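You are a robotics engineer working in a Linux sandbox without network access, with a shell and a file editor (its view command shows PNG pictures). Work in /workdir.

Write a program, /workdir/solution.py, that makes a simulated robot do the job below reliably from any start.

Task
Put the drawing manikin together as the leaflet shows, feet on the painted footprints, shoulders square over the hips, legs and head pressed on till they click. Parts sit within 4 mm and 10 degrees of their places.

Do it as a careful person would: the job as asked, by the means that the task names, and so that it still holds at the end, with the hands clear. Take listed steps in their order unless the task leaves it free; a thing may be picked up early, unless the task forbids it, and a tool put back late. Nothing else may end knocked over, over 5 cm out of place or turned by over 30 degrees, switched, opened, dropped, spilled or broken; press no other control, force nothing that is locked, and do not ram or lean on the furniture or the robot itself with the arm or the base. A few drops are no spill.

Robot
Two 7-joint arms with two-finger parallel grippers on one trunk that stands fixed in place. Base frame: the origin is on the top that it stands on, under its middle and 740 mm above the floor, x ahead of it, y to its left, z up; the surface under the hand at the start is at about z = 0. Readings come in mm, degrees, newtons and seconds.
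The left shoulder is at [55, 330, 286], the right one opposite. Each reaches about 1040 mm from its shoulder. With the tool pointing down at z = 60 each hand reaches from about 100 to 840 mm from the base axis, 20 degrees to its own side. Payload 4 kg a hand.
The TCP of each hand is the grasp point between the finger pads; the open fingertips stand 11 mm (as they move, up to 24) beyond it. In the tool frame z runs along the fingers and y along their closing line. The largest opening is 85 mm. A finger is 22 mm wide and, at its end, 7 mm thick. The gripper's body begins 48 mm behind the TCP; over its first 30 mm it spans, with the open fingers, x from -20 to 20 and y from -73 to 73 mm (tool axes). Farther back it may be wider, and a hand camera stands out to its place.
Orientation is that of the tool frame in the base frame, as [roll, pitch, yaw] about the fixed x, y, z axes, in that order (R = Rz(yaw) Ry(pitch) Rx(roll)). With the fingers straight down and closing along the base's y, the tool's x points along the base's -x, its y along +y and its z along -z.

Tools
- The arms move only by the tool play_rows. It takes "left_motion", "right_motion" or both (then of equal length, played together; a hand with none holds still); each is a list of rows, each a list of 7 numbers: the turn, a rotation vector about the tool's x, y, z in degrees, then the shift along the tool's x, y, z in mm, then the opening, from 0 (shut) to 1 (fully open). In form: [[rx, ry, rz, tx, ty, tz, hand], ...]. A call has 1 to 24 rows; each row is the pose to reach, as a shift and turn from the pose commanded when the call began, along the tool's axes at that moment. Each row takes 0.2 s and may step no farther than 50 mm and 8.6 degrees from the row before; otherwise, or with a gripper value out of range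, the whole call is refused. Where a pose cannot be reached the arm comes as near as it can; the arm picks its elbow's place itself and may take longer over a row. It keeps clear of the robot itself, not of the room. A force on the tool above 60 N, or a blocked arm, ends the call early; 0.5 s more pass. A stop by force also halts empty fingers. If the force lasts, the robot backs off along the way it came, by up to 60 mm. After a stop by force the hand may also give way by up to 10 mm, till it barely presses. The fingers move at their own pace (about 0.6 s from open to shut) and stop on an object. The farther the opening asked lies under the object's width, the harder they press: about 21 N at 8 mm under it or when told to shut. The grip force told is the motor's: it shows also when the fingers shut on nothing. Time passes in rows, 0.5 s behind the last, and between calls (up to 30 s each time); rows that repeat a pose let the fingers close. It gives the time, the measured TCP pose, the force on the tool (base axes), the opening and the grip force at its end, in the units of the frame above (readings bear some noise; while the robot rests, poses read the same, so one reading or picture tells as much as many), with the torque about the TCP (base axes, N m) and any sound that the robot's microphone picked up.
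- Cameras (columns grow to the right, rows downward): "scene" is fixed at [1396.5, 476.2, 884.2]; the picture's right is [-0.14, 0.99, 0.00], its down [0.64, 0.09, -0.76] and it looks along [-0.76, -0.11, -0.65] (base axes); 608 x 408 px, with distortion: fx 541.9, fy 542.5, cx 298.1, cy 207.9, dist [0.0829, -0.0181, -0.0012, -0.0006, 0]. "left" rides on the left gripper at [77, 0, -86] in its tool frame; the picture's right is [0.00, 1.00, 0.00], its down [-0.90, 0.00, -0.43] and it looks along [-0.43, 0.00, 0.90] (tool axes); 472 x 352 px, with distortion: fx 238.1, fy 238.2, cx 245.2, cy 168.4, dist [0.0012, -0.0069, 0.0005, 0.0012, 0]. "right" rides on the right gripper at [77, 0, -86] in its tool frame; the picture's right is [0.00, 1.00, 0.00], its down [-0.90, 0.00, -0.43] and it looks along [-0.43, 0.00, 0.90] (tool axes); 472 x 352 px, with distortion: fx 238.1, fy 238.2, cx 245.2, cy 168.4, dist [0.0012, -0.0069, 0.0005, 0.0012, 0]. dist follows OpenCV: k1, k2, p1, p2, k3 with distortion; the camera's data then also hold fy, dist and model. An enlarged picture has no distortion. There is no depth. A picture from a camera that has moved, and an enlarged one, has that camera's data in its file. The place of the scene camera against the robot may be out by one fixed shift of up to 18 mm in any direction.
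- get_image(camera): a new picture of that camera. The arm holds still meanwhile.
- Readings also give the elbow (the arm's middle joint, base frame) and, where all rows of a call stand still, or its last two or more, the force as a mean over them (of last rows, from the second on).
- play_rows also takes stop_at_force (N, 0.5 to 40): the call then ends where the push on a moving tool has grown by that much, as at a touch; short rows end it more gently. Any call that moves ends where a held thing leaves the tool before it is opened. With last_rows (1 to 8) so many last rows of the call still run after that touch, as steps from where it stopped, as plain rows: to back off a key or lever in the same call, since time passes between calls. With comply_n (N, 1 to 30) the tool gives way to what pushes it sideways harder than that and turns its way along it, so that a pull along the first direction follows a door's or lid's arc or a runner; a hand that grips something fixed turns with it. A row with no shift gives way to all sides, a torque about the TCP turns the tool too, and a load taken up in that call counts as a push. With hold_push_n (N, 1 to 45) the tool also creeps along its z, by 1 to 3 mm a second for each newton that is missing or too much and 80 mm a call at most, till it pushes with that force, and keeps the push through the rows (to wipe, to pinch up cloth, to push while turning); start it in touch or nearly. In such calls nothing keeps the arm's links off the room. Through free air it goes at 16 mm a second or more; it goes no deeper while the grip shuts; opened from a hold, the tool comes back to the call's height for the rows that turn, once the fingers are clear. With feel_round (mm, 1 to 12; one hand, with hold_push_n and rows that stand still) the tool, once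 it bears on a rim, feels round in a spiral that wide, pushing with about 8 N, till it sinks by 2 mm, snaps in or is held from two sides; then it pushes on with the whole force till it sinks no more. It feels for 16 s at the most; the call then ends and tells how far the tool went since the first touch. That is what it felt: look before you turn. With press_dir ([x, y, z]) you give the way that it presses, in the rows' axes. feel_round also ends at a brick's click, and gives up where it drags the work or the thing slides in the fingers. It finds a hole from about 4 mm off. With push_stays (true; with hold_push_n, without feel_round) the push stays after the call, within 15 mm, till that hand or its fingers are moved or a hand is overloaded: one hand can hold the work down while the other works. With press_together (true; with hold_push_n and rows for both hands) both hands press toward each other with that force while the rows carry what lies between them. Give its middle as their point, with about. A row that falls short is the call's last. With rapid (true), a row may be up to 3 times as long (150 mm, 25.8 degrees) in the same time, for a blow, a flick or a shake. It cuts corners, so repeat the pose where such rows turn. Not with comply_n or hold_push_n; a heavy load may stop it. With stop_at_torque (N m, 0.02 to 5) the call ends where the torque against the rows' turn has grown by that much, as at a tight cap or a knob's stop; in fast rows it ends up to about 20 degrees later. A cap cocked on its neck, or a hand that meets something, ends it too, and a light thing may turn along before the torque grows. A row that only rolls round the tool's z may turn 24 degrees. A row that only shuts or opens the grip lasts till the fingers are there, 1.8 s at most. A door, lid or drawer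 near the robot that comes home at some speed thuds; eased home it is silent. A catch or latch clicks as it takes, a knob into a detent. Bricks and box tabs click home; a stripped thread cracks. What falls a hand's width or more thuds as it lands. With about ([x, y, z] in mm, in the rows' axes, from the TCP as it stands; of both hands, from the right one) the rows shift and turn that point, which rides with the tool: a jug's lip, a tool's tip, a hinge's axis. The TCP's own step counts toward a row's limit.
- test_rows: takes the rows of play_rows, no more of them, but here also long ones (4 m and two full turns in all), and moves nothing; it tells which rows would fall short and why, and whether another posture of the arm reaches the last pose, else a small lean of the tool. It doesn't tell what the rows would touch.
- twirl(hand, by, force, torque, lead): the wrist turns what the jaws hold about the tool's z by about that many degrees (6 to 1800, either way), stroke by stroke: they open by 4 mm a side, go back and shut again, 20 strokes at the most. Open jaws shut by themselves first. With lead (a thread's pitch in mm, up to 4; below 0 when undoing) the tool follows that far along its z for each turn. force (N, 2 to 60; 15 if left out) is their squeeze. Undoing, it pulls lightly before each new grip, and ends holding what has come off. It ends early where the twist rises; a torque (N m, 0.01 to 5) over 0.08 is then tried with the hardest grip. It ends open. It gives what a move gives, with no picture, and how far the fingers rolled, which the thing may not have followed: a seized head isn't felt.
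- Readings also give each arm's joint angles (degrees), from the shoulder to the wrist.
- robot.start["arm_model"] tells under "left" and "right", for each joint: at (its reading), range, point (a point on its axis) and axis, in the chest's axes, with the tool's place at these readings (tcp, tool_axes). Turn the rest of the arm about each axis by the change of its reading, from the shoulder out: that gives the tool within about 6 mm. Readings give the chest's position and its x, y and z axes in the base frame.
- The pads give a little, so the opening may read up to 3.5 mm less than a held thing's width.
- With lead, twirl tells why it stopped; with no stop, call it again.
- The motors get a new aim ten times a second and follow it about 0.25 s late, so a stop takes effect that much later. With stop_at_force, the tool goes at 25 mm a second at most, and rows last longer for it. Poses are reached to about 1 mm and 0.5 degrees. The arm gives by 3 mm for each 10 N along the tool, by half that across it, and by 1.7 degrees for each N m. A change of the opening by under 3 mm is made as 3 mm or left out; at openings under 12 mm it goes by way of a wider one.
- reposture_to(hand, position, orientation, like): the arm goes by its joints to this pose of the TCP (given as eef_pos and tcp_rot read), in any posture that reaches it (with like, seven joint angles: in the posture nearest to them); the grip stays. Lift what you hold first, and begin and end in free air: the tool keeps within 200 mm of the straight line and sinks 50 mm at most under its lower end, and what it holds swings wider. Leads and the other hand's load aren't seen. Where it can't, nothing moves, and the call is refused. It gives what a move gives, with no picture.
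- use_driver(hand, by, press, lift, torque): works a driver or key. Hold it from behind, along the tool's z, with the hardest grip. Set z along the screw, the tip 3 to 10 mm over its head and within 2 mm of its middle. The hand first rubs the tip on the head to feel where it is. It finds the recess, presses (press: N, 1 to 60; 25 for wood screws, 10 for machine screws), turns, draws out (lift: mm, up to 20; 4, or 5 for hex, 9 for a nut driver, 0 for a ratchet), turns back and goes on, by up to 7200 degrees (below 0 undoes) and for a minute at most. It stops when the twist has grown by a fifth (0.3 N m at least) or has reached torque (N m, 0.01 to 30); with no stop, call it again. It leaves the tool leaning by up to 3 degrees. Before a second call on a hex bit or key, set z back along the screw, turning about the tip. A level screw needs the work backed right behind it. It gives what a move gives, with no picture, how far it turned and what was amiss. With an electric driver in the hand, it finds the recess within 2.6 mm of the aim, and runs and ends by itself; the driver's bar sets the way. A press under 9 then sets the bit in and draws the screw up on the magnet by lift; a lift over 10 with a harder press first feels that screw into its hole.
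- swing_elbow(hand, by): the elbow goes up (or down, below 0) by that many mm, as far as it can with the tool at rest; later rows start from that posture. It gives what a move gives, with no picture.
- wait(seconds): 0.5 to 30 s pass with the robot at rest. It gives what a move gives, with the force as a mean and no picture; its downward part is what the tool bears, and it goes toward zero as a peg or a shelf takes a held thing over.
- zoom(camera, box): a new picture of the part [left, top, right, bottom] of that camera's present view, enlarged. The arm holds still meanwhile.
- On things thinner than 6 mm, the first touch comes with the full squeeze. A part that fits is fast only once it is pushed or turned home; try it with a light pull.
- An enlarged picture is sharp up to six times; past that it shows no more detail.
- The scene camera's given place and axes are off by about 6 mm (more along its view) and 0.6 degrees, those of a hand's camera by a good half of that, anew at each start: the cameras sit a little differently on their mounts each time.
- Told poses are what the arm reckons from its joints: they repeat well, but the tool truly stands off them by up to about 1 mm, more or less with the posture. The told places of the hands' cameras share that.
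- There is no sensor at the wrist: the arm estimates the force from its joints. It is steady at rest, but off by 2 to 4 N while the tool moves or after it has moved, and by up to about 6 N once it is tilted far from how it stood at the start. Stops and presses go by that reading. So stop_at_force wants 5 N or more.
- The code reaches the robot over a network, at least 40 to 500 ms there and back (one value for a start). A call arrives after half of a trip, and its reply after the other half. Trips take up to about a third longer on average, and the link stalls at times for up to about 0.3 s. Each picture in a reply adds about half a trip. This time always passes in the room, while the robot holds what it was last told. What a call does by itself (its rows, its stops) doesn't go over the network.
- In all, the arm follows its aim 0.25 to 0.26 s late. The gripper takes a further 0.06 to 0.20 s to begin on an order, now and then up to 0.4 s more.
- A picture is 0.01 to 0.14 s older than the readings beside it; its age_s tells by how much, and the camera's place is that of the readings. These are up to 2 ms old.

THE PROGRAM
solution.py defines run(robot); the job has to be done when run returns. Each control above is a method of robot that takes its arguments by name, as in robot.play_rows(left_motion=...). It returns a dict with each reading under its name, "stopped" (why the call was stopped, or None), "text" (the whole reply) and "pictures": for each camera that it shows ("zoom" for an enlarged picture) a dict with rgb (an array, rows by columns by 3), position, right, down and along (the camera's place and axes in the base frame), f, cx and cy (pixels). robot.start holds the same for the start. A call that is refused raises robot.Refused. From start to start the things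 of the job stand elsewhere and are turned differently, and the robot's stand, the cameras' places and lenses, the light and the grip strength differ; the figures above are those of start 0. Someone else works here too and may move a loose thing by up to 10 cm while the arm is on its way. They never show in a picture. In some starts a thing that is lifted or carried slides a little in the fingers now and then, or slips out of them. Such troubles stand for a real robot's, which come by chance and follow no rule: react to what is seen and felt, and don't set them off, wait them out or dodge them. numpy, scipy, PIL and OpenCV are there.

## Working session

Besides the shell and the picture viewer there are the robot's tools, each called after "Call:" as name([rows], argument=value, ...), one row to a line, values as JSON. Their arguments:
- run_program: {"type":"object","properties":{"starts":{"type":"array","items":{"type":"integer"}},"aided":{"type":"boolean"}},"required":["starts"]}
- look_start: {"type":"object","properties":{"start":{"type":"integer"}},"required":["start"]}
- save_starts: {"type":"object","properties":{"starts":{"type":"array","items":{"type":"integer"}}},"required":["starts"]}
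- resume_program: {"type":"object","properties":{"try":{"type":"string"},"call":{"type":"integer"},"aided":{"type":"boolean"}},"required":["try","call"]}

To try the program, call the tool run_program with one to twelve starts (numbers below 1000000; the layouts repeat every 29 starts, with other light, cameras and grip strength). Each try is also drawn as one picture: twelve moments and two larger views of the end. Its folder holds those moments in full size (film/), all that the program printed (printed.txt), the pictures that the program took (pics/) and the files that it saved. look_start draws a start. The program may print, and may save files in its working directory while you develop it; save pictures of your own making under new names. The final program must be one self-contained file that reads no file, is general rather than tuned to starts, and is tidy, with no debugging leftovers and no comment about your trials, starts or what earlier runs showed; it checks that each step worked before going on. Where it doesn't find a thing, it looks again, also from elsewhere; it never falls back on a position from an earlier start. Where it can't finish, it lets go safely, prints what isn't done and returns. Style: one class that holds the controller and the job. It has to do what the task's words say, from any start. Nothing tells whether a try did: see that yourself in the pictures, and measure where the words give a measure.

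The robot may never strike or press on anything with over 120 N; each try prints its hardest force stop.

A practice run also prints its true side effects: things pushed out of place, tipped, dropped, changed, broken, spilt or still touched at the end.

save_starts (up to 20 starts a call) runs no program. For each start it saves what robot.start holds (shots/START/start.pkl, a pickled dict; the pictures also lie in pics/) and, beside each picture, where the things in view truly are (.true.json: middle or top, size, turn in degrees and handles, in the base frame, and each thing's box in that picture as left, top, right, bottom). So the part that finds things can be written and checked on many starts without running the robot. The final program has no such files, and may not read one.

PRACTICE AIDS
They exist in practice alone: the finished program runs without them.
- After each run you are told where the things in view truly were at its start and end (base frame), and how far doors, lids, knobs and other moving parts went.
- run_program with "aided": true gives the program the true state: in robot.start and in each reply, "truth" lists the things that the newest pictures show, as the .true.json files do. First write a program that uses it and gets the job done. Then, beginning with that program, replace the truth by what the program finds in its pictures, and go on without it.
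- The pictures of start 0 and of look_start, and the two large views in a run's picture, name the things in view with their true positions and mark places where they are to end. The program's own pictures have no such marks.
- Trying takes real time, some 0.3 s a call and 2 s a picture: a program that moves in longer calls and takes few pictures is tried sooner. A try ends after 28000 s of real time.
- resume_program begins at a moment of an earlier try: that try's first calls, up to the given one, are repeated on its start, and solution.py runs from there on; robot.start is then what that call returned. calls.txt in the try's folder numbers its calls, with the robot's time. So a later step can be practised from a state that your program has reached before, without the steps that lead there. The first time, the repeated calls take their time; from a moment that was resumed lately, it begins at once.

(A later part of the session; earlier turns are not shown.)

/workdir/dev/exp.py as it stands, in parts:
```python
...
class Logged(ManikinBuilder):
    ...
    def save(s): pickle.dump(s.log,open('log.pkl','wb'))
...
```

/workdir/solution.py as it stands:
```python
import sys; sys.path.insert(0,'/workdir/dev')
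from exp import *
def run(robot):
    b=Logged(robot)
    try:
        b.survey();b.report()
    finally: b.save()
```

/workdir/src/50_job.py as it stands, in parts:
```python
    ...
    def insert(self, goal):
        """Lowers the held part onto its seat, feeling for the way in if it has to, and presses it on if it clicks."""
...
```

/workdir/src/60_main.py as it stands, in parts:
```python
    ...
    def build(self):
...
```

```bash
cd /workdir; cat src/50_job.py
```

```text
    # ------------------------------------------------------------ where a part may go

    def support(self, kind):
        """The parts of the figure that show where the seats of a kind are."""
        return [t for t in self.figure if t.kind in PARTS[kind].rests_on]

    def seat_pose(self, kind, seat):
        carrier = self.support(kind)[0]
        return carrier.place @ inverse(carrier.seat) @ seat

    def free_seats(self, kind):
        return [seat for seat in PARTS[kind].seats if not any(t.seat is seat for t in self.figure)]

    def seat_goals(self, kind):
        """The poses in which the next part of a kind may be left on the figure."""
        goals = []
        for seat in self.free_seats(kind):
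            place = self.seat_pose(kind, seat)
            aside = 12 * unit((place @ inverse(seat))[:2, :2] @ seat[:2, 3])
            goals += [SimpleNamespace(place=place @ shift(z=drop) @ same, seat=seat, entry=PARTS[kind].entry - drop,
                                      aside=aside, drawback=8 * drop)
                      for drop in PARTS[kind].drops for same in symmetries(kind)]
        return goals

    def resting_goals(self, thing):
        """Poses in which a part may be set down on the board, upright if it can stand, to be taken anew."""
        body, hand = SHAPES[thing.kind], self.near
        grid = apply(self.board, [(x, y, 10) for x in range(-300, 301, 20) for y in range(-100, 101, 20)])
        blocks = [b for t in self.loose + self.figure if t is not thing for b in body_blocks(SHAPES[t.kind], t.place)]
        room = gaps(grid[:, None] + 10 * UP, np.zeros(1), blocks + self.robot_blocks(hand), 110).min(1)
        merit = room - 0.15 * np.abs(np.linalg.norm((grid - self.arms[hand].shoulder)[:, :2], axis=1) - 460)
        axes = pose(axes=thing.rest[:3, :3])
        rests = [(axes, 150)] + [(np.eye(4), 0)] * (thing.kind != "arm")
        goals = []
        for _ in range(4):
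            i = merit.argmax()
            for rest, drawback in rests:
                points, centre = apply(rest, body.points), apply(rest, body.centre)
                if np.linalg.norm((points - centre)[:, :2], axis=1).max() + 8 < room[i]:
                    goals += [SimpleNamespace(
                        place=pose(grid[i]) @ turn("z", yaw) @ shift(*-centre[:2], -points[:, 2].min()) @ rest, seat=None,
                        entry=2, aside=(0, 0), drawback=drawback + (110 - merit[i]) / 2) for yaw in range(0, 360, 30)]
            merit[np.linalg.norm(grid - grid[i], axis=1) < 110] = -1e3
        return goals

    # ------------------------------------------------------------ choosing a grip

    @staticmethod
    def pick_stops(grip):
        """The tool's poses before, at and after taking a part."""
        return [grip @ shift(z=-70), grip, shift(z=35) @ grip]

    @staticmethod
    def put_stops(goal, hold):
        """The tool's poses before, just above, at and after setting a part down."""
        tool = goal.place @ inverse(hold)
        above = shift(z=goal.entry + 4) @ tool
        return [shift(*goal.aside, 22) @ above, above, tool, tool @ shift(z=-55)]

    def usable_grips(self, thing, blocks):
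        """The grips of a part for which the hand has room."""
        grips, own = grips_of(thing), body_blocks(SHAPES[thing.kind], thing.place)
        picks = np.array([thing.place @ grip.tool for grip in grips]).reshape(-1, 4, 4)
        usable, widths = within_reach(self.arms[self.near], picks), np.array([grip.width for grip in grips])
        for width in set(widths[usable]):
            some = usable & (widths == width)
            usable[some] = ((hand_gap(picks[some], jaws(width, PICK_PLAY), blocks) > 1.2)
                            & (hand_gap(picks[some], hand_spheres(width + PICK_PLAY), own) > 1))
        return [grip for grip, good in zip(grips, usable) if good]

    def misgivings(self, tools):
        """A cost for tool poses that are like those of failed attempts."""
        return sum(60 * ((np.linalg.norm(tools[..., :3, 3] - aim[:3, 3], axis=-1) < 25) & (turning(tools, aim) < 25))
                   for aim in self.failed_aims)

    def pairings(self, thing, goals, blocks):
        """Grips and goals at which the hand has room, with their costs, cheapest first."""
        grips = self.usable_grips(thing, blocks)
        if not grips or not goals:
            return
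        tools, widths = np.array([grip.tool for grip in grips]), np.array([grip.width for grip in grips])
        picks, puts = thing.place @ tools, np.array([goal.place for goal in goals])[None] @ tools[:, None]
        costs = np.array([grip.drawback for grip in grips]) + tilt(picks) + turning(self.tool(self.near), picks) / 10
        costs = costs[:, None] + 1.3 * tilt(puts) + turning(picks[:, None], puts) / 10 + [goal.drawback for goal in goals]
        costs += self.misgivings(picks[:, None]) + self.misgivings(puts)
        order = np.argsort(costs, None)
        order = order[((tilt(puts) < 93) & within_reach(self.arms[self.near], puts)).ravel()[order]]
        for first in range(0, min(len(order), 60000), 1500):
            i, j = np.unravel_index(order[first:first + 1500], costs.shape)
            free = np.zeros(len(i), bool)
            for width in set(widths[i]):
                some = widths[i] == width
                free[some] = hand_gap(puts[i[some], j[some]], jaws(width, PUT_PLAY), blocks) > 0.8
            yield from ((costs[a, b], grips[a], goals[b]) for a, b in zip(i[free], j[free]))

    def entries(self, stops, blocks, spheres):
        """The postures at the first of some poses from which rows lead through the rest."""
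        hand = self.near
        joints = postures(self.arms[hand], stops[0]) if hand_gap(np.array(stops), spheres, blocks).min() > 0.3 else []
        return joints[self.path_test(hand, stops, blocks, spheres)(joints)] if len(joints) else []

    def choose_grip(self, thing, goals):
        """The grip that serves best to take a part to one of some goals, or None."""
        blocks, now, known = self.obstacles(self.near, but=thing), self.joints(self.near)[None] * JOINT_COSTS, {}

        def weighted_entries(stops, spheres):
            key = np.round(stops[1], 1).tobytes()
            if key not in known:
                known[key] = np.reshape(self.entries(stops, blocks, spheres), (-1, 7)) * JOINT_COSTS
            return known[key]

        best, tried = None, 0
        for cost, grip, goal in self.pairings(thing, goals, blocks):
            if len(known) > 900 or (best is not None and (cost >= best.cost or tried > 60)):
                break
            first = weighted_entries(self.pick_stops(thing.place @ grip.tool), jaws(grip.width, PICK_PLAY))
            then = len(first) and weighted_entries(self.put_stops(goal, inverse(grip.tool)), jaws(grip.width, PUT_PLAY))
            if len(first) and len(then):
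                cost += (cdist(first, now, "chebyshev") + cdist(first, then, "chebyshev")).min()
                cost += 40 / min(len(first), len(then))
                tried += 1
                if best is None or cost < best.cost:
                    best = changed(grip, cost=cost)
        return best

    def choose_goal(self, goals):
        """The goal to which the held part can best be taken, or None."""
        hand, best, least = self.near, None, np.inf
        blocks, spheres = self.obstacles(hand), jaws(self.width(hand), PUT_PLAY)
        for goal in goals:
            stops = self.put_stops(goal, self.held.hold)
            cost = 1.3 * tilt(stops[0]) + goal.drawback + self.misgivings(stops[2])
            joints = self.entries(stops, blocks, spheres) if cost < least and tilt(stops[0]) < 105 else []
            if len(joints):
                cost += np.abs((joints - self.joints(hand)) * JOINT_COSTS).max(1).min() + 40 / len(joints)
                if cost < least:
                    best, least = goal, cost
        return best

    def choose_part(self, things):
        """One of some like parts with a grip for it: for its seat if there is one, else for setting it down anew.

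        A part that lies goes first, while the figure leaves more room for a slanted hand."""
        for thing in things:
            thing.rest = thing.place
        things = sorted(things, key=lambda thing: is_upright(thing.kind, thing.place))
        for goals_of in (lambda thing: self.seat_goals(thing.kind), self.resting_goals):
            for thing in things:
                grip = self.choose_grip(thing, goals_of(thing))
                if grip is not None:
                    return thing, grip
        raise RuntimeError(f"the hand has no room to take the {things[0].kind}")

    # ------------------------------------------------------------ taking a part

    def confirm(self, views, thing):
        """Sets a resting thing's place right from views of it."""
        pivot = pose(apply(thing.place, SHAPES[thing.kind].centre))
        upright = abs(thing.place[2, 2]) > 0.99 and thing.kind != "arm"
        doubt = (2.3, 2.3, 0.8, 0.2, 0.2, 5) if upright else (2.3, 2.3, 1.2, 3, 3, 4)
        moved, share = self.measure(views, [thing], pivot, doubt, 5)
        if share < 0.45:
            self.forget(thing)
            self.last_seen = [thing.place[:3, 3]]
            raise RuntimeError(f"the {thing.kind} is not where it was")
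        thing.place = moved @ thing.place

    def way_in(self, thing, grip):
        """The stops for taking a part, and the test that a posture at the first one has to pass."""
        stops = self.pick_stops(thing.place @ grip.tool)
        self.aim = stops[1]
        return stops, self.path_test(self.near, stops, self.obstacles(self.near, but=thing), jaws(grip.width, PICK_PLAY))

    def close_on(self, thing, grip, views):
        """Brings the fingers round a part, after one more look at it, and shuts them."""
        hand, opening = self.near, grip.width + PICK_PLAY
        stops, passable = self.way_in(thing, grip)
        if not self.visit(hand, stops[:1], lambda _: passable, opening):
            raise RuntimeError(f"the hand can't get at the {thing.kind}")
        self.confirm(views + [self.look_at(hand, [thing], 10)], thing)
        stops = self.pick_stops(thing.place @ grip.tool)
        path = between(self.tool(hand), stops[1] @ shift(z=-55), step=5)
        self.play(hand, path + between(path[-1], stops[1], step=5), stop_at_force=9)
        if apart(self.tool(hand), stops[1])[0] > 3:
            self.line(hand, stops[0], step=20)
            raise RuntimeError(f"the hand met something on its way to the {thing.kind}")
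        self.set_grip(hand, 0)
        if not -5 < self.width(hand) - grip.width < 2.5:
            self.set_grip(hand, opening)
            self.line(hand, stops[0], step=20)
            raise RuntimeError(f"the fingers missed the {thing.kind}")

    def take(self, things):
        """Takes one of some like parts and lifts it."""
        hand = self.near
        thing, grip = self.choose_part(things)
        stops, passable = self.way_in(thing, grip)
        self.stand_off(hand, stops[0], passable, grip.width + PICK_PLAY)
        self.scan(hand, thing)
        if not any(t is thing for t in self.loose):
            self.last_seen = [thing.place[:3, 3]]
            raise RuntimeError(f"the {thing.kind} is not where it was")
        view = self.look_at(hand, [thing], 10)
        self.confirm([view], thing)
        thing, grip = self.choose_part([thing])
        self.close_on(thing, grip, [view])
        hold = inverse(self.tool(hand)) @ thing.place
        thing.hand, thing.site, thing.hold = hand, grip.site, shift(y=-(hold @ grip.site)[1, 3]) @ hold
        self.forget(thing)
        self.held = thing
        self.line(hand, shift(z=35) @ self.tool(hand), step=8)

    def measure_hold(self, view):
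        """Sets right how the held part sits in the fingers."""
        thing, tool = self.held, self.tool(self.near)
        pivot = pose((thing.place @ thing.site)[:3, 3], tool[:3, :3])
        for doubt, enough in (((3, 0.4, 1, 1, 4, 3), 0.6), ((5, 0.4, 4, 2, 12, 8), 0.45)):
            moved, share = self.measure([view], [thing], pivot, doubt, 3)
            if share >= enough:
                thing.place = moved @ thing.place
                thing.hold = inverse(tool) @ thing.place
                return
        raise RuntimeError(f"can't tell how the {thing.kind} sits in the fingers")

    # ------------------------------------------------------------ putting a part down

    def seat_points(self, kind, seat):
        """The points of the figure that show best where a seat is."""
        points = joined(self.support(kind)).points
        return points[points[:, 2] > self.seat_pose(kind, seat)[2, 3] - 40]

    def move_figure(self, first, moved):
        """Notes a motion of a part of the figure, and of all that has been put on since."""
        for thing in self.figure[[t is first for t in self.figure].index(True):]:
            thing.place = moved @ thing.place

    def measure_seat(self, views, kind, seat):
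        """Sets the figure's place right from views of the parts that carry a seat. Tells by what motion."""
        support = self.support(kind)
        moved, share = self.measure(views, support, self.seat_pose(kind, seat), (3, 3, 0.7, 0.3, 0.3, 3))
        if share < 0.45:
            raise RuntimeError(f"the seat of the {kind} is not where it was")
        self.move_figure(support[0], moved)
        return moved

    def way_down(self, goal):
        """The stops for setting the held part down, and the test that a posture at the first one has to pass."""
        hand, stops = self.near, self.put_stops(goal, self.held.hold)
        self.aim = stops[2]
        return stops, self.path_test(hand, stops, self.obstacles(hand), jaws(self.width(hand), PUT_PLAY))

    def bring_over(self, goal):
        """Carries the held part to just over a goal, measuring both from two sides."""
        hand, thing, views = self.near, self.held, []
        stops, passable = self.way_down(goal)
        self.stand_off(hand, stops[0], passable)
        for there in (False, True):
            stops, passable = self.way_down(goal)
            if there and not self.visit(hand, stops[:1], lambda _: passable):
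                raise RuntimeError(f"the {thing.kind} can't be brought to its place")
            self.measure_hold(self.look_at(hand, [thing], 10))
            if goal.seat is not None:
                views.append(self.look(hand, self.seat_points(thing.kind, goal.seat), 10))
                goal.place = self.measure_seat(views, thing.kind, goal.seat) @ goal.place

    def press(self, force, rows, **options):
        """Presses straight down."""
        tool = self.tool(self.near)
        self.play(self.near, [tool] * rows, hold_push_n=force, press_dir=(-tool[2, :3]).tolist(), **options)

    def insert(self, goal):
        """Lowers the held part onto its seat, feeling for the way in if it has to, and presses it on if it clicks."""
        hand, thing, clicks = self.near, self.held, self.clicks
        stops = self.put_stops(goal, thing.hold)

        def short():
            return thing.place[2, 3] - goal.place[2, 3]

        self.play(hand, between(self.tool(hand), stops[1], step=5) + [stops[1]], stop_at_force=8)
        self.line(hand, shift(z=-1) @ stops[2], step=2, stop_at_force=7)
        if short() > goal.entry - 2.5:
            self.press(10, 2, feel_round=4)
        if short() > goal.entry - 2.5:
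            self.line(hand, stops[0], step=10)
            raise RuntimeError(f"the {thing.kind} doesn't go onto its seat")
        for force in (22, 26, 32):
            if PARTS[thing.kind].clicks and self.clicks == clicks and short() > -4:
                self.press(force, 5)
        thing.clicked, thing.pressed = self.clicks > clicks, False

    def let_go(self):
        """Opens the fingers a little and draws them back."""
        hand, self.held = self.near, None
        self.set_grip(hand, self.width(hand) + PUT_PLAY + 1)
        self.line(hand, self.tool(hand) @ shift(z=-55), step=15)

    def seat(self, goal):
        """Puts the held part on the figure."""
        thing = self.held
        self.bring_over(goal)
        self.insert(goal)
        thing.seat, thing.place = goal.seat, self.seat_pose(thing.kind, goal.seat)
        self.figure.append(thing)
        self.unchecked = thing
        self.let_go()

    def set_down(self):
        """Sets the held part down on a free spot of the board."""
        hand, thing = self.near, self.held
        goal = self.choose_goal(self.resting_goals(thing))
        if goal is not None:
            stops, passable = self.way_down(goal)
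            if self.visit(hand, stops[:1], lambda _: passable):
                self.line(hand, shift(z=-3) @ stops[2], step=3, stop_at_force=6)
                thing.place = goal.place
                self.loose.append(thing)
                self.let_go()
                return
        raise RuntimeError(f"there is no place to set the {thing.kind} down")
```

```bash
cd /workdir; cat src/60_main.py
```

```text
    # ------------------------------------------------------------ checking the figure

    def inspect(self, thing):
        """Measures how a part sits on the figure. Tells how far it is above its seat, or None if it isn't seen."""
        points = np.vstack([self.seat_points(thing.kind, thing.seat), joined([thing]).points])
        view = self.look(self.near, points, 10)
        try:
            self.measure_seat([view], thing.kind, thing.seat)
        except RuntimeError:
            return None
        seat = self.seat_pose(thing.kind, thing.seat)
        thing.place = seat
        moved, share = self.measure([view], [thing], seat, (0.4, 0.4, 4, 2, 2, 5))
        if share < 0.45:
            return None
        off = inverse(seat) @ moved @ seat
        if PARTS[thing.kind].spins <= 2:
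            thing.place = seat @ turn("z", heading(off))
        return off[2, 3]

    def inspect_all_round(self, thing):
        """As inspect, but from other sides too if need be."""
        rise, seat = self.inspect(thing), self.seat_pose(thing.kind, thing.seat)
        for x, y in CIRCLE[::11] * 50:
            if rise is None and self.face(self.near, apply(seat, (x, y, 0)), 240):
                rise = self.inspect(thing)
        return rise

    def twist(self, thing):
        """By how much a part of the figure is turned against the one that carries it."""
        return wrap(heading(inverse(self.seat_pose(thing.kind, thing.seat)) @ thing.place), 180)

    def press_home(self, thing):
        """Presses on the top of a part with the shut fingers."""
        hand = self.near
        top = apply(thing.place, (0, 0, SHAPES[thing.kind].points[:, 2].max())) + fingertip(0) * UP
        blocks, spheres = self.obstacles(hand, but=thing), hand_spheres(0)
        goals = [pose(top + 22 * UP) @ turn("z", yaw) @ turn("x", 180) @ shift(y=3) for yaw in range(0, 360, 30)]
        if not self.visit_nearest(hand, goals, lambda goal: self.path_test(hand, [goal, goal @ shift(z=25)], blocks, spheres), 0):
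            raise RuntimeError(f"the hand can't get at the top of the {thing.kind}")
        above, clicks = self.tool(hand), self.clicks
        self.line(hand, above @ shift(z=25), step=3, stop_at_force=7)
        self.press(32, 8)
        self.line(hand, above @ shift(z=-15), step=15)
        thing.clicked, thing.pressed = self.clicks > clicks, True

    def adjust(self, thing, rise):
        """Grips a part of the figure, and turns and pushes it to where it belongs."""
        hand, seat = self.near, self.seat_pose(thing.kind, thing.seat)
        thing.place = shift(z=max(rise, 0)) @ thing.place
        grip = self.choose_grip(thing, [SimpleNamespace(place=seat, entry=rise, aside=(0, 0), drawback=0)])
        if grip is None:
            raise RuntimeError(f"the hand has no room to set the {thing.kind} right")
        self.close_on(thing, grip, [])
        moved = pose(thing.place[:3, 3]) @ turn("z", -self.twist(thing)) @ pose(-thing.place[:3, 3])
        self.play(hand, between(self.tool(hand), moved @ self.tool(hand), step_angle=3))
        self.move_figure(thing, moved)
        if rise > 2:
            self.press(12, 4)
        thing.place = seat
        self.let_go()

    def check(self, thing):
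        """Makes sure that the part put on last sits right, and the chest with it."""
        for _ in range(4):
            rise = self.inspect_all_round(thing)
            if rise is None:
                self.search([thing.kind])
                if self.has_found([thing.kind]):
                    self.figure, self.unchecked = self.figure[:-1], None
                    raise RuntimeError(f"the {thing.kind} has fallen off")
                print(f"The {thing.kind} doesn't show clearly on its seat, but it went on and lies nowhere else.")
                rise = 0.0
            askew = [t for t in self.figure[1:] if (t is thing or t.kind == "chest") and abs(self.twist(t)) > 5.5]
            if askew:
                self.adjust(askew[0], 0)
            elif PARTS[thing.kind].clicks and not thing.clicked and (rise > 3 or not thing.pressed):
                self.press_home(thing)
            elif rise > 3 and not thing.clicked:
                self.adjust(thing, rise)
            else:
                self.unchecked = None
                return
        raise RuntimeError(f"the {thing.kind} doesn't sit right")

    def has_dropped_on(self, kind):
        """Whether a part that was lost sits on its seat; if so, it counts as put on."""
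        for seat in self.free_seats(kind):
            thing = SimpleNamespace(kind=kind, seat=seat, place=self.seat_pose(kind, seat), clicked=False, pressed=False)
            self.figure.append(thing)
            if self.inspect(thing) is not None:
                self.unchecked = thing
                return True
            self.figure.pop()
        return False

    # ------------------------------------------------------------ the job

    def loose_parts(self, kind):
        return [t for t in self.loose if t.kind == kind]

    def has_found(self, kinds):
        return all(len(self.loose_parts(kind)) >= self.sought().count(kind) for kind in kinds)

    def search(self, kinds):
        """Looks from one place after another till all parts of some kinds are found."""
        end = np.sign(apply(inverse(self.board), self.arms[self.near].shoulder)[0])
        spots = [spot * (1, 1, 0) for spot in self.last_seen] + list(apply(self.board, STATIONS * (end, 1, 1)))
        self.last_seen = []
        for spot in spots:
            if not self.has_found(kinds) and self.face(self.near, spot, 400):
                self.scan(self.near)

    def survey(self):
        """Finds the board and the parts, and moves the farther arm out of the way."""
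        self.find_workplace()
        self.scan(self.far)
        shoulder = self.arms[self.far].shoulder
        rests = [shift(400, shoulder[1] + y, 330) @ turn("z", yaw) @ turn("x", 180)
                 for y in (0, -50, 50) for yaw in (90, 180, 270)]
        self.visit_nearest(self.far, rests)
        self.face(self.near, apply(self.board, STATIONS[0]), 400)
        self.calibrate(self.near)
        self.scan(self.near)
        self.search(PARTS)

    def fetch(self, kind):
        """Finds and takes the next part of a kind, unless it turns out to be on its seat."""
        if not self.has_found([kind]):
            seat = self.seat_pose(kind, self.free_seats(kind)[0])
            if self.face(self.near, seat[:3, 3], 240) and self.has_dropped_on(kind):
                return
            self.search([kind])
        if not self.loose_parts(kind):
            raise RuntimeError(f"no {kind} is to be found")
        self.take(self.loose_parts(kind))
        self.held.attempts = 0

    def step(self):
        """Does what comes next."""
        if self.unchecked is not None:
            self.check(self.unchecked)
        elif self.held is None:
            self.fetch(self.missing()[0])
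        else:
            self.held.attempts += 1
            goal = self.choose_goal(self.seat_goals(self.held.kind)) if self.held.attempts <= 3 else None
            if goal is None:
                self.set_down()
            else:
                self.seat(goal)

    def assemble(self):
        """Takes step after step, and tries again what fails, for as long as the figure keeps growing."""
        most, idle = 0, 0
        while self.missing() or self.unchecked is not None:
            idle += 1
            if len(self.figure) > most:
                most, idle, self.failed_aims = len(self.figure), 0, []
            if idle > 20:
                raise RuntimeError("too many attempts have failed")
            try:
                self.step()
            except RuntimeError as trouble:
                print(f"Trying again: {trouble}.")
                self.failed_aims.append(self.aim)

    def withdraw(self):
        """Lets go of what is still held and takes the hand away from the figure."""
        hand = self.near
        if self.held is not None:
            try:
                self.set_down()
            except RuntimeError:
                self.line(hand, shift(z=-self.tool(hand)[2, 3]) @ self.tool(hand), step=5, stop_at_force=6)
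                self.let_go()
        self.visit_nearest(hand, [self.figure[0].place @ shift(x, y, 330) @ turn("z", yaw) @ turn("x", 180)
                                  for x, y in CIRCLE[::4] * 170 for yaw in range(0, 360, 45)])

    def build(self):
        try:
            self.survey()
            self.assemble()
            print("The manikin is put together.")
        except RuntimeError as trouble:
            undone = [f"the {t.kind} set right" for t in [self.unchecked] if t] + [f"{kind} put on" for kind in self.missing()]
            print(f"Giving up: {trouble}. Not done: {', '.join(undone)}.")
        if self.figure:
            self.withdraw()


def run(robot):
    ManikinBuilder(robot).build()
```

```bash
cd /workdir; cat > dev/driver.py <<'EOF'
import sys; sys.path.insert(0,'/workdir/dev')
import exp
from exp import *
def run(robot):
    out=sys.stdout;f=open('detail.txt','w',buffering=1)
    class Tee:
        def write(s,t):
            f.write(t)
            if t.startswith(('Trying','Giving','The ')): out.write(t[:110]+'\n')
        def flush(s): pass
    sys.stdout=Tee()
    b=Logged(robot)
    try: b.build()
    except Exception: traceback.print_exc(file=f);raise
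    finally:
        b.save();sys.stdout=out;print('clock',b.readings['clock'])
EOF
cp dev/driver.py solution.py; cat dev/fake.py | head -130; cat /tmp/d2.py; cat dev/show.py
```

```text
"""stand-in for the robot: kinematics, ray-cast pictures, crude grasping, seating, slips"""
import pickle,json,os
from exp import *
COL={'light':(200,155,104),'dark':(112,85,66),'steel':(150,152,158),'black':(35,35,38),'white':(235,235,235),'hole':(25,18,12),'grey':(128,128,128)}
def load_truth(k):
    T={}
    for c in['scene','left','right']:
        for t in json.load(open(f'/workdir/shots/{k}/pics/000_{c}.true.json'))['things']: T[(t['name'],tuple(t['centre']))]=t
    return list(T.values())
def render(items,C,f,c,size):
    W,H=size;v=SimpleNamespace(camera=C,f=f,centre=np.array(c),size=np.array(size))
    u=np.stack(np.meshgrid((np.arange(W)-c[0])/f,(np.arange(H)-c[1])/f),-1);rays=(u@C[:3,:2].T+C[:3,2]).astype(np.float32)
    depth=np.where(rays[...,2]<-.01,-C[2,3]/np.minimum(rays[...,2],-.01),1e5);im=np.empty((H,W,3),np.float32);im[:]=(178,160,134);L=unit((.3,.4,1))
    for body,place in items:
        back=inverse(place);eye=apply(back,C[:3,3])
        for pc in body.pieces:
            m=paint(v,apply(place,pc.points),blank(v))>0
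            if not m.any(): continue
            pl=pc.planes[pc.planes[:,:3]@eye+pc.planes[:,3]>0]
            if not len(pl): continue
            n=(pl[:,:3]@place[:3,:3].T).astype(np.float32);t=(-(pl[:,:3]@eye+pl[:,3])).astype(np.float32)/np.minimum(rays[m]@n.T,-1e-3)
            k=t.argmax(1);d=np.minimum(t[np.arange(len(k)),k],np.linalg.norm(pc.points-eye,axis=1).max());ok=d<depth[m];idx=tuple(a[ok] for a in np.nonzero(m))
            depth[idx]=d[ok];im[idx]=np.array(COL[pc.tone])*(.62+.38*np.clip(n[k[ok]]@L,-.3,1))[:,None]
        for mk in body.marks:
            if mk.tone=='crease': continue
            P=apply(place,mk.points+mk.lift*(abs(mk.lift[2])>1)*.0);nz=place[:3,:3]@unit(mk.lift)
            if (C[:3,3]-P[0])@nz<=0: continue
            m=paint(v,P,blank(v))>0;t=((P[0]+place[:3,:3]@mk.lift-C[:3,3])@nz)/np.minimum(rays[m]@nz,-1e-3)
            ok=np.abs(t-depth[m])<1.;im[tuple(a[ok] for a in np.nonzero(m))]=COL[mk.tone]
    return np.clip(cv2.GaussianBlur(im,(0,0),.5)+np.random.default_rng(0).normal(0,1.5,im.shape),0,255).astype(np.uint8)
class Fake:
    class Refused(Exception): pass
    def __init__(s,k,slip=(),lying=(),seed=0):
        s.rng=np.random.default_rng(seed);s.slip=list(slip)
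        s.start=pickle.load(open(f'/workdir/shots/{k}/start.pkl','rb'));T=s.start['truth']=load_truth(k)
        s.r={k:v for k,v in s.start.items() if k not in('pictures','truth','arm_model')}
        chest=pose(s.start['chest position'],np.array(s.start['chest axes']).T);s.arms={h:read_arm(s.start['arm_model'][h],chest) for h in HANDS}
        b=[t for t in T if kind_of(t)=='board'][0];s.board=pose([*b['centre'][:2],0])@turn('z',b['yaw'])
        s.things=[SimpleNamespace(kind=kind_of(t),place=s.guess(t)) for t in T if kind_of(t) not in('board','plinth','arm')]
        s.plinth=s.board@PLINTH_ON_BOARD
        s.things+=[SimpleNamespace(kind=a,place=b) for a,b in[('rack',s.board@RACK_ON_BOARD),('plinth',s.plinth),('board',s.board)]+[('arm',s.board@x) for x in RACK_SLOTS]]
        for kind in PARTS:
            while sum(t.kind==kind for t in s.things)<ORDER.count(kind): s.things.append(SimpleNamespace(kind=kind,place=s.board@shift(-150,-90,10)));print('ADDED',kind)
        for kind in lying: s.scatter([t for t in s.things if t.kind==kind][0],apply(s.board,(0,0,0)),250)
        s.held=None;s.r['clock']=0.;s.repost=0;s.text=''
        for h in HANDS: s.put(h,np.array(s.r[h+'_joint angles'],float),0)
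    def ground(s,p): return 10.*(np.abs(apply(inverse(s.board),p)[...,:2])<(380,150)).all(-1)
    def guess(s,t):
        k=kind_of(t)
        if k not in PARTS or t['tilt']<8 or t['tilt']>170: return true_pose(t)
        b=SHAPES[k];mid=(b.points.min(0)+b.points.max(0))/2;ext=np.diff(t['foot_top_z'])[0]
        R=min(rest_poses(k),key=lambda R:abs(np.degrees(np.arccos(R[2,2].clip(-1,1)))-t['tilt'])+abs(np.ptp(apply(R,b.points)[:,2])-ext))
        R=turn('z',t['yaw'])@pose(axes=R[:3,:3])@pose(-mid);return settled(b,pose(t['centre'])@R,s.ground)
    def scatter(s,t,near,r):
        b=SHAPES[t.kind];rests=[R for R in rest_poses(t.kind) if abs(R[2,2])<.9]
        for _ in range(500):
            P=settled(b,pose(near*(1,1,0)+[*s.rng.uniform(-r,r,2),10])@turn('z',s.rng.uniform(0,15))@rests[s.rng.integers(len(rests))],s.ground)
            sp=body_spheres(b,P);y=apply(inverse(s.board),sp[:,:3])[:,1]
            if y.max()<150 and y.min()>-220 and gaps(sp[None,:,:3],sp[:,3],[x for o in s.things if o is not t and o.kind not in('board','leaflet') for x in body_blocks(SHAPES[o.kind],o.place)]).min()>3: break
        t.place=P;print('FAKE scatter',t.kind,(inverse(s.board)@P)[:3,3],'up',P[2,:3])
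    def T(s,h): return forward(s.arms[h],np.array([s.r[h+'_joint angles']],float))[2][0]
    def put(s,h,q,dt):
        s.r[h+'_joint angles']=q;T=s.T(h);s.r[h+'_eef_pos']=T[:3,3];s.r[h+'_tcp_rot']=Rotation.from_matrix(T[:3,:3]).as_euler('xyz',degrees=True)
        if s.held and s.held[0]==h: s.held[1].place=T@s.held[2]
        s.r['clock']=round(s.r['clock']+dt,1);s.r['text']=s.text;s.text='';return dict(s.r)
    def seat_of(s,t,tol=2.5):
        for seat in PARTS[t.kind].seats:
            for same in symmetries(t.kind):
                d=inverse(s.plinth@seat)@t.place@same
                if np.hypot(*d[:2,3])<tol and d[2,2]>.99 and -12<d[2,3]<PARTS[t.kind].entry and (PARTS[t.kind].spins>2 or abs(heading(d))<12): return s.plinth@seat@turn('z',heading(d))@inverse(same),d
    def bump(s,h,q):
        sp=hand_spheres(s.r[h+'_grip_width']);P=apply(forward(s.arms[h],q)[2][0],sp[:,:3])
        for t in s.things:
            if not(s.held and s.held[1] is t) and t.kind not in('leaflet',) and s.r[h+'_grip_width']>1:
                g=gaps(P[None],sp[:,3],body_blocks(SHAPES[t.kind],t.place),5).min()
                if g<-1.5: print('FAKE BUMP',t.kind,round(g,1))
    def play_rows(s,**k):
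        h='left' if 'left_motion' in k else 'right';q=np.array(s.r[h+'_joint angles'],float)[None];T=forward(s.arms[h],q)[2][0];rows=k[h+'_motion'];prev=np.eye(4)
        assert 1<=len(rows)<=24
        for r in rows:
            D=pose(r[3:6],Rotation.from_rotvec(r[:3],degrees=True).as_matrix());d,a=apart(D,prev);assert d<=50 and a<=8.6,(d,a);prev=D
            q=approach(s.arms[h],q,T@D)[0]
        w=rows[-1][6]*85
        if s.held and s.held[0]==h:
            t=s.held[1]
            if w>s.r[h+'_grip_width']+1: s.put(h,q[0],0);s.release();s.r[h+'_grip_width']=w
            elif t.kind in s.slip and len(rows)>2 and apart(T,T@prev)[0]>60: s.slip.remove(t.kind);s.put(h,q[0],0);s.held=None;s.scatter(t,t.place[:3,3],100);s.r[h+'_grip_width']=0
            elif 'hold_push_n' in k and PARTS[t.kind].clicks and s.seat_of(t): s.text='heard: snap'
        else:
            if w==0 and s.r[h+'_grip_width']>1:
                for t in s.things:
                    if t.kind not in PARTS: continue
                    H=inverse(T)@t.place;P=apply(H,surface(t.kind));tip=fingertip(25);P=P[(np.abs(P[:,0])<11)&(P[:,2]<tip)&(P[:,2]>tip-38)&(np.abs(P[:,1])<s.r[h+'_grip_width']/2)]
                    if len(P): w=np.ptp(P[:,1])-.7;s.held=(h,t,shift(y=-(P[:,1].max()+P[:,1].min())/2)@H);break
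            s.r[h+'_grip_width']=w
        s.bump(h,q);return s.put(h,q[0],.2*len(rows)+.8)
    def release(s):
        t=s.held[1];s.held=None;f=s.seat_of(t)
        if f: t.place=f[0];print('FAKE seated',t.kind,f[1][:3,3],round(heading(f[1]),1))
        else: t.place=settled(SHAPES[t.kind],t.place,s.ground);print('FAKE set down',t.kind,(inverse(s.board)@t.place)[:3,3],t.place[2,:3])
    def reposture_to(s,hand,like,**k):
        s.repost+=1;return s.put(hand,np.array(like),1+np.abs(np.array(like)-s.r[hand+'_joint angles']).max()/17)
    def zoom(s,camera,box):
        p=s.start['pictures'][camera];size=(472,351) if camera!='scene' else (608,408);z=min(size[0]/(box[2]-box[0]),size[1]/(box[3]-box[1]),20);c=np.array([box[0]+box[2],box[1]+box[3]])/2
        C=s.T(camera)@CAMERA_MOUNT if camera!='scene' else squared(pose(p['position'],np.c_[p['right'],p['down'],p['along']]))
        pic=dict(f=p['f']*z,cx=size[0]/2+(p['cx']-c[0])*z,cy=size[1]/2+(p['cy']-c[1])*z,position=C[:3,3],right=C[:3,0],down=C[:3,1],along=C[:3,2])
        items=[(SHAPES[t.kind],t.place) for t in s.things]+[(f(s.r[h+'_grip_width']),s.T(h)) for h in HANDS for f in(finger_pads,finger_links)]
        pic['rgb']=render(items,C,pic['f'],(pic['cx'],pic['cy']),size);s.r['clock']=round(s.r['clock']+.3,1)
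        return {'pictures':{'zoom':pic}}
_S={}
def surface(kind):
    if kind not in _S:
        rng=np.random.default_rng(0);out=[]
        for p in SHAPES[kind].pieces:
            F=p.points[ConvexHull(p.points).simplices];w=rng.dirichlet((1,1,1),(len(F),12));out.append((w@F).reshape(-1,3))
        _S[kind]=np.vstack(out)
    return _S[kind]
if __name__=='__main__':
    opt=dict(a.split('=') for a in sys.argv[2:]);F=Fake(int(sys.argv[1]),opt.get('slip','').split(','),[a for a in opt.get('lying','').split(',') if a],int(opt.get('seed',0)))
    os.chdir('/tmp');b=Logged(F);t0=time.time()
    try: b.build()
    finally: b.save()
    print('FAKE END clock',F.r['clock'],'cpu',round(time.time()-t0),'seated',sum(bool(F.seat_of(t)) for t in F.things if t.kind in PARTS))
import sys;sys.path.insert(0,'/workdir/dev')
from fake import *
from show import sheet
def draw(view,items,gamma=.7,tag=''):
    im=(255*(view.image/255)**gamma).astype(np.uint8)
    for body,place in items:
        l=outline(view,body,place);m,t=find_edges(view,l,1.2);ok=(t>.15)&(np.abs(m)<np.hypot(.45,.9/l.scale))
        for u,o in zip(l.pixels,ok): cv2.circle(im,tuple(np.round(u*8).astype(int)),10,(0,255,0) if o else (255,0,0),-1,cv2.LINE_8,3)
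    cv2.putText(im,str(tag),(3,14),0,.5,(255,0,255),1);return im
def lview(p,skip):
    v=read_view(p,squared(p['tool'][p['hand']]@p['mount']));v.hiders=[(f(p['width'][h]),p['tool'][h],1.5) for h in HANDS for f in(finger_pads,finger_links)]
    v.hiders+=[(SHAPES[k],P,1.5) for i,(k,P,w) in enumerate(p['things']) if i not in skip];return v
if __name__=='__main__':
  ims=[]
  for name in sys.argv[2:]:
    L=pickle.load(open(name,'rb'))
    for n,p in enumerate(L):
        f=[i for i,t in enumerate(p['things']) if t[2]=='figure']
        if p['tag'] in('inspect','insert') and p['things'][f[-1]][0] in sys.argv[1].split(',') and len(ims)<12:
            k,P,_=p['things'][f[-1]];v=lview(p,[f[-1]]);b=joined([SimpleNamespace(kind=k,place=P)]);m,s=best_fit([v],b,P,(1.5,1.5,2,2,2,5),4)
            ims.append(draw(v,[(b,m)],tag=f'{n} {k} {s:.2f}'))
  sheet(ims,3)
import sys,pickle,numpy as np,cv2
def sheet(ims,cols,path='/tmp/a.png',scale=1):
    h=max(i.shape[0] for i in ims);w=max(i.shape[1] for i in ims);rows=(len(ims)+cols-1)//cols
    W=np.zeros((h*rows,w*cols,3),np.uint8)
    for k,i in enumerate(ims): W[(k//cols)*h:(k//cols)*h+i.shape[0],(k%cols)*w:(k%cols)*w+i.shape[1]]=i
    if scale!=1: W=cv2.resize(W,None,fx=scale,fy=scale,interpolation=cv2.INTER_AREA if scale<1 else cv2.INTER_CUBIC)
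    cv2.imwrite(path,W[...,::-1])
if __name__=='__main__':
    L=pickle.load(open(sys.argv[1],'rb'));idx=eval(sys.argv[2]) if len(sys.argv)>2 and sys.argv[2]!='-' else range(len(L))
    ims=[]
    for i in idx:
        im=L[i]['rgb'].copy();cv2.putText(im,f"{i} {L[i].get('tag','')}",(3,14),0,.5,(255,0,255),1);ims.append(im)
    sheet(ims,int(sys.argv[3]) if len(sys.argv)>3 else 3,scale=float(sys.argv[4]) if len(sys.argv)>4 else 1)
```

Call:
run_program(starts=[134,121,123])

```text
start 134: the program ran to its end; ended at 827 s after 336 calls; force stops 0; side effects: none; picture: runs/014_start134/film.png
truly, at the start (base frame, mm): manikin hips middle [566.0, -653.0, 41.0], turned -128.0 degrees; waist ball middle [542.0, -520.0, 20.0], turned -177.0 degrees; manikin chest middle [553.0, -252.0, 47.0], turned -32.0 degrees; manikin arm middle [239.0, -229.0, 81.0], turned -45.0 degrees; manikin arm middle [195.0, -185.0, 81.0], turned 135.0 degrees; manikin neck middle [321.0, -208.0, 16.0], turned -146.0 degrees; manikin leg middle [725.0, -446.0, 80.0], turned -69.0 degrees; manikin leg middle [484.0, -463.0, 80.0], turned 111.0 degrees; manikin head middle [192.0, -83.0, 28.0], turned 135.0 degrees; weighted plinth middle [429.0, -349.0, 26.0], turned 135.0 degrees; manikin work board middle [450.0, -327.0, 68.0], turned 135.0 degrees; leaflet middle [257.0, -573.0, 133.0], turned 132.0 degrees
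truly, at the end (base frame, mm): manikin hips middle [429.0, -348.0, 189.0], turned -45.0 degrees; waist ball middle [429.0, -348.0, 198.0], turned -141.0 degrees; manikin chest middle [429.0, -348.0, 244.0], turned -46.0 degrees; manikin arm middle [407.0, -326.0, 204.0], turned 134.0 degrees; manikin arm middle [450.0, -370.0, 204.0], turned -46.0 degrees; manikin neck middle [429.0, -348.0, 264.0], turned 172.0 degrees; manikin leg middle [446.0, -351.0, 100.0], turned 136.0 degrees; manikin leg middle [426.0, -332.0, 100.0], turned 133.0 degrees; manikin head middle [429.0, -348.0, 288.0], turned 118.0 degrees; weighted plinth middle [429.0, -349.0, 26.0], turned 135.0 degrees; manikin work board middle [450.0, -327.0, 68.0], turned 135.0 degrees; leaflet middle [257.0, -573.0, 133.0], turned 132.0 degrees
Trying again: the arm is not where it was.
The neck doesn't show clearly on its seat, but it went on and lies nowhere else.
Trying again: the arm finds no way there.
Trying again: the arm finds no way there.
Trying again: the arm finds no way there.
Trying again: the arm finds no way there.
Trying again: the arm finds no way there.
Trying again: the arm finds no way there.
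Trying again: the arm finds no way there.
Trying again: the arm finds no way there.
Trying again: the arm finds no way there.
Trying again: the arm finds no way there.
Trying again: the arm finds no way there.
Trying again: the arm finds no way there.
The manikin is put together.
clock 826.7

start 121: the simulator could not run this start; take another

start 123: the program ran to its end; ended at 595 s after 298 calls; force stops 0; side effects: none; picture: runs/014_start123/film.png
truly, at the start (base frame, mm): manikin hips middle [264.0, -5.0, 41.0], turned 126.0 degrees; waist ball middle [585.0, 373.0, 20.0], turned 86.0 degrees; manikin chest middle [334.0, 267.0, 47.0], turned 158.0 degrees; manikin arm middle [549.0, 539.0, 81.0], turned -135.0 degrees; manikin arm middle [592.0, 582.0, 81.0], turned 45.0 degrees; manikin neck middle [515.0, 236.0, 16.0], turned -165.0 degrees; manikin leg middle [183.0, 116.0, 80.0], turned -130.0 degrees; manikin leg middle [441.0, 137.0, 80.0], turned -71.0 degrees; manikin head middle [474.0, 533.0, 28.0], turned 179.0 degrees; weighted plinth middle [429.0, 349.0, 26.0], turned 45.0 degrees; manikin work board middle [450.0, 327.0, 68.0], turned 45.0 degrees; leaflet middle [333.0, 609.0, 133.0], turned 47.0 degrees
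truly, at the end (base frame, mm): manikin hips middle [430.0, 349.0, 189.0], turned -135.0 degrees; waist ball middle [430.0, 349.0, 198.0], turned 10.0 degrees; manikin chest middle [430.0, 349.0, 244.0], turned -134.0 degrees; manikin arm middle [408.0, 327.0, 204.0], turned -134.0 degrees; manikin arm middle [451.0, 371.0, 204.0], turned 46.0 degrees; manikin neck middle [430.0, 349.0, 264.0], turned -174.0 degrees; manikin leg middle [426.0, 332.0, 100.0], turned 45.0 degrees; manikin leg middle [446.0, 352.0, 100.0], turned 46.0 degrees; manikin head middle [430.0, 349.0, 288.0], turned 101.0 degrees; weighted plinth middle [429.0, 349.0, 26.0], turned 45.0 degrees; manikin work board middle [450.0, 327.0, 68.0], turned 45.0 degrees
Trying again: the arm finds no way there.
Trying again: the arm finds no way there.
Trying again: the neck is not where it was.
The manikin is put together.
clock 595.4
```

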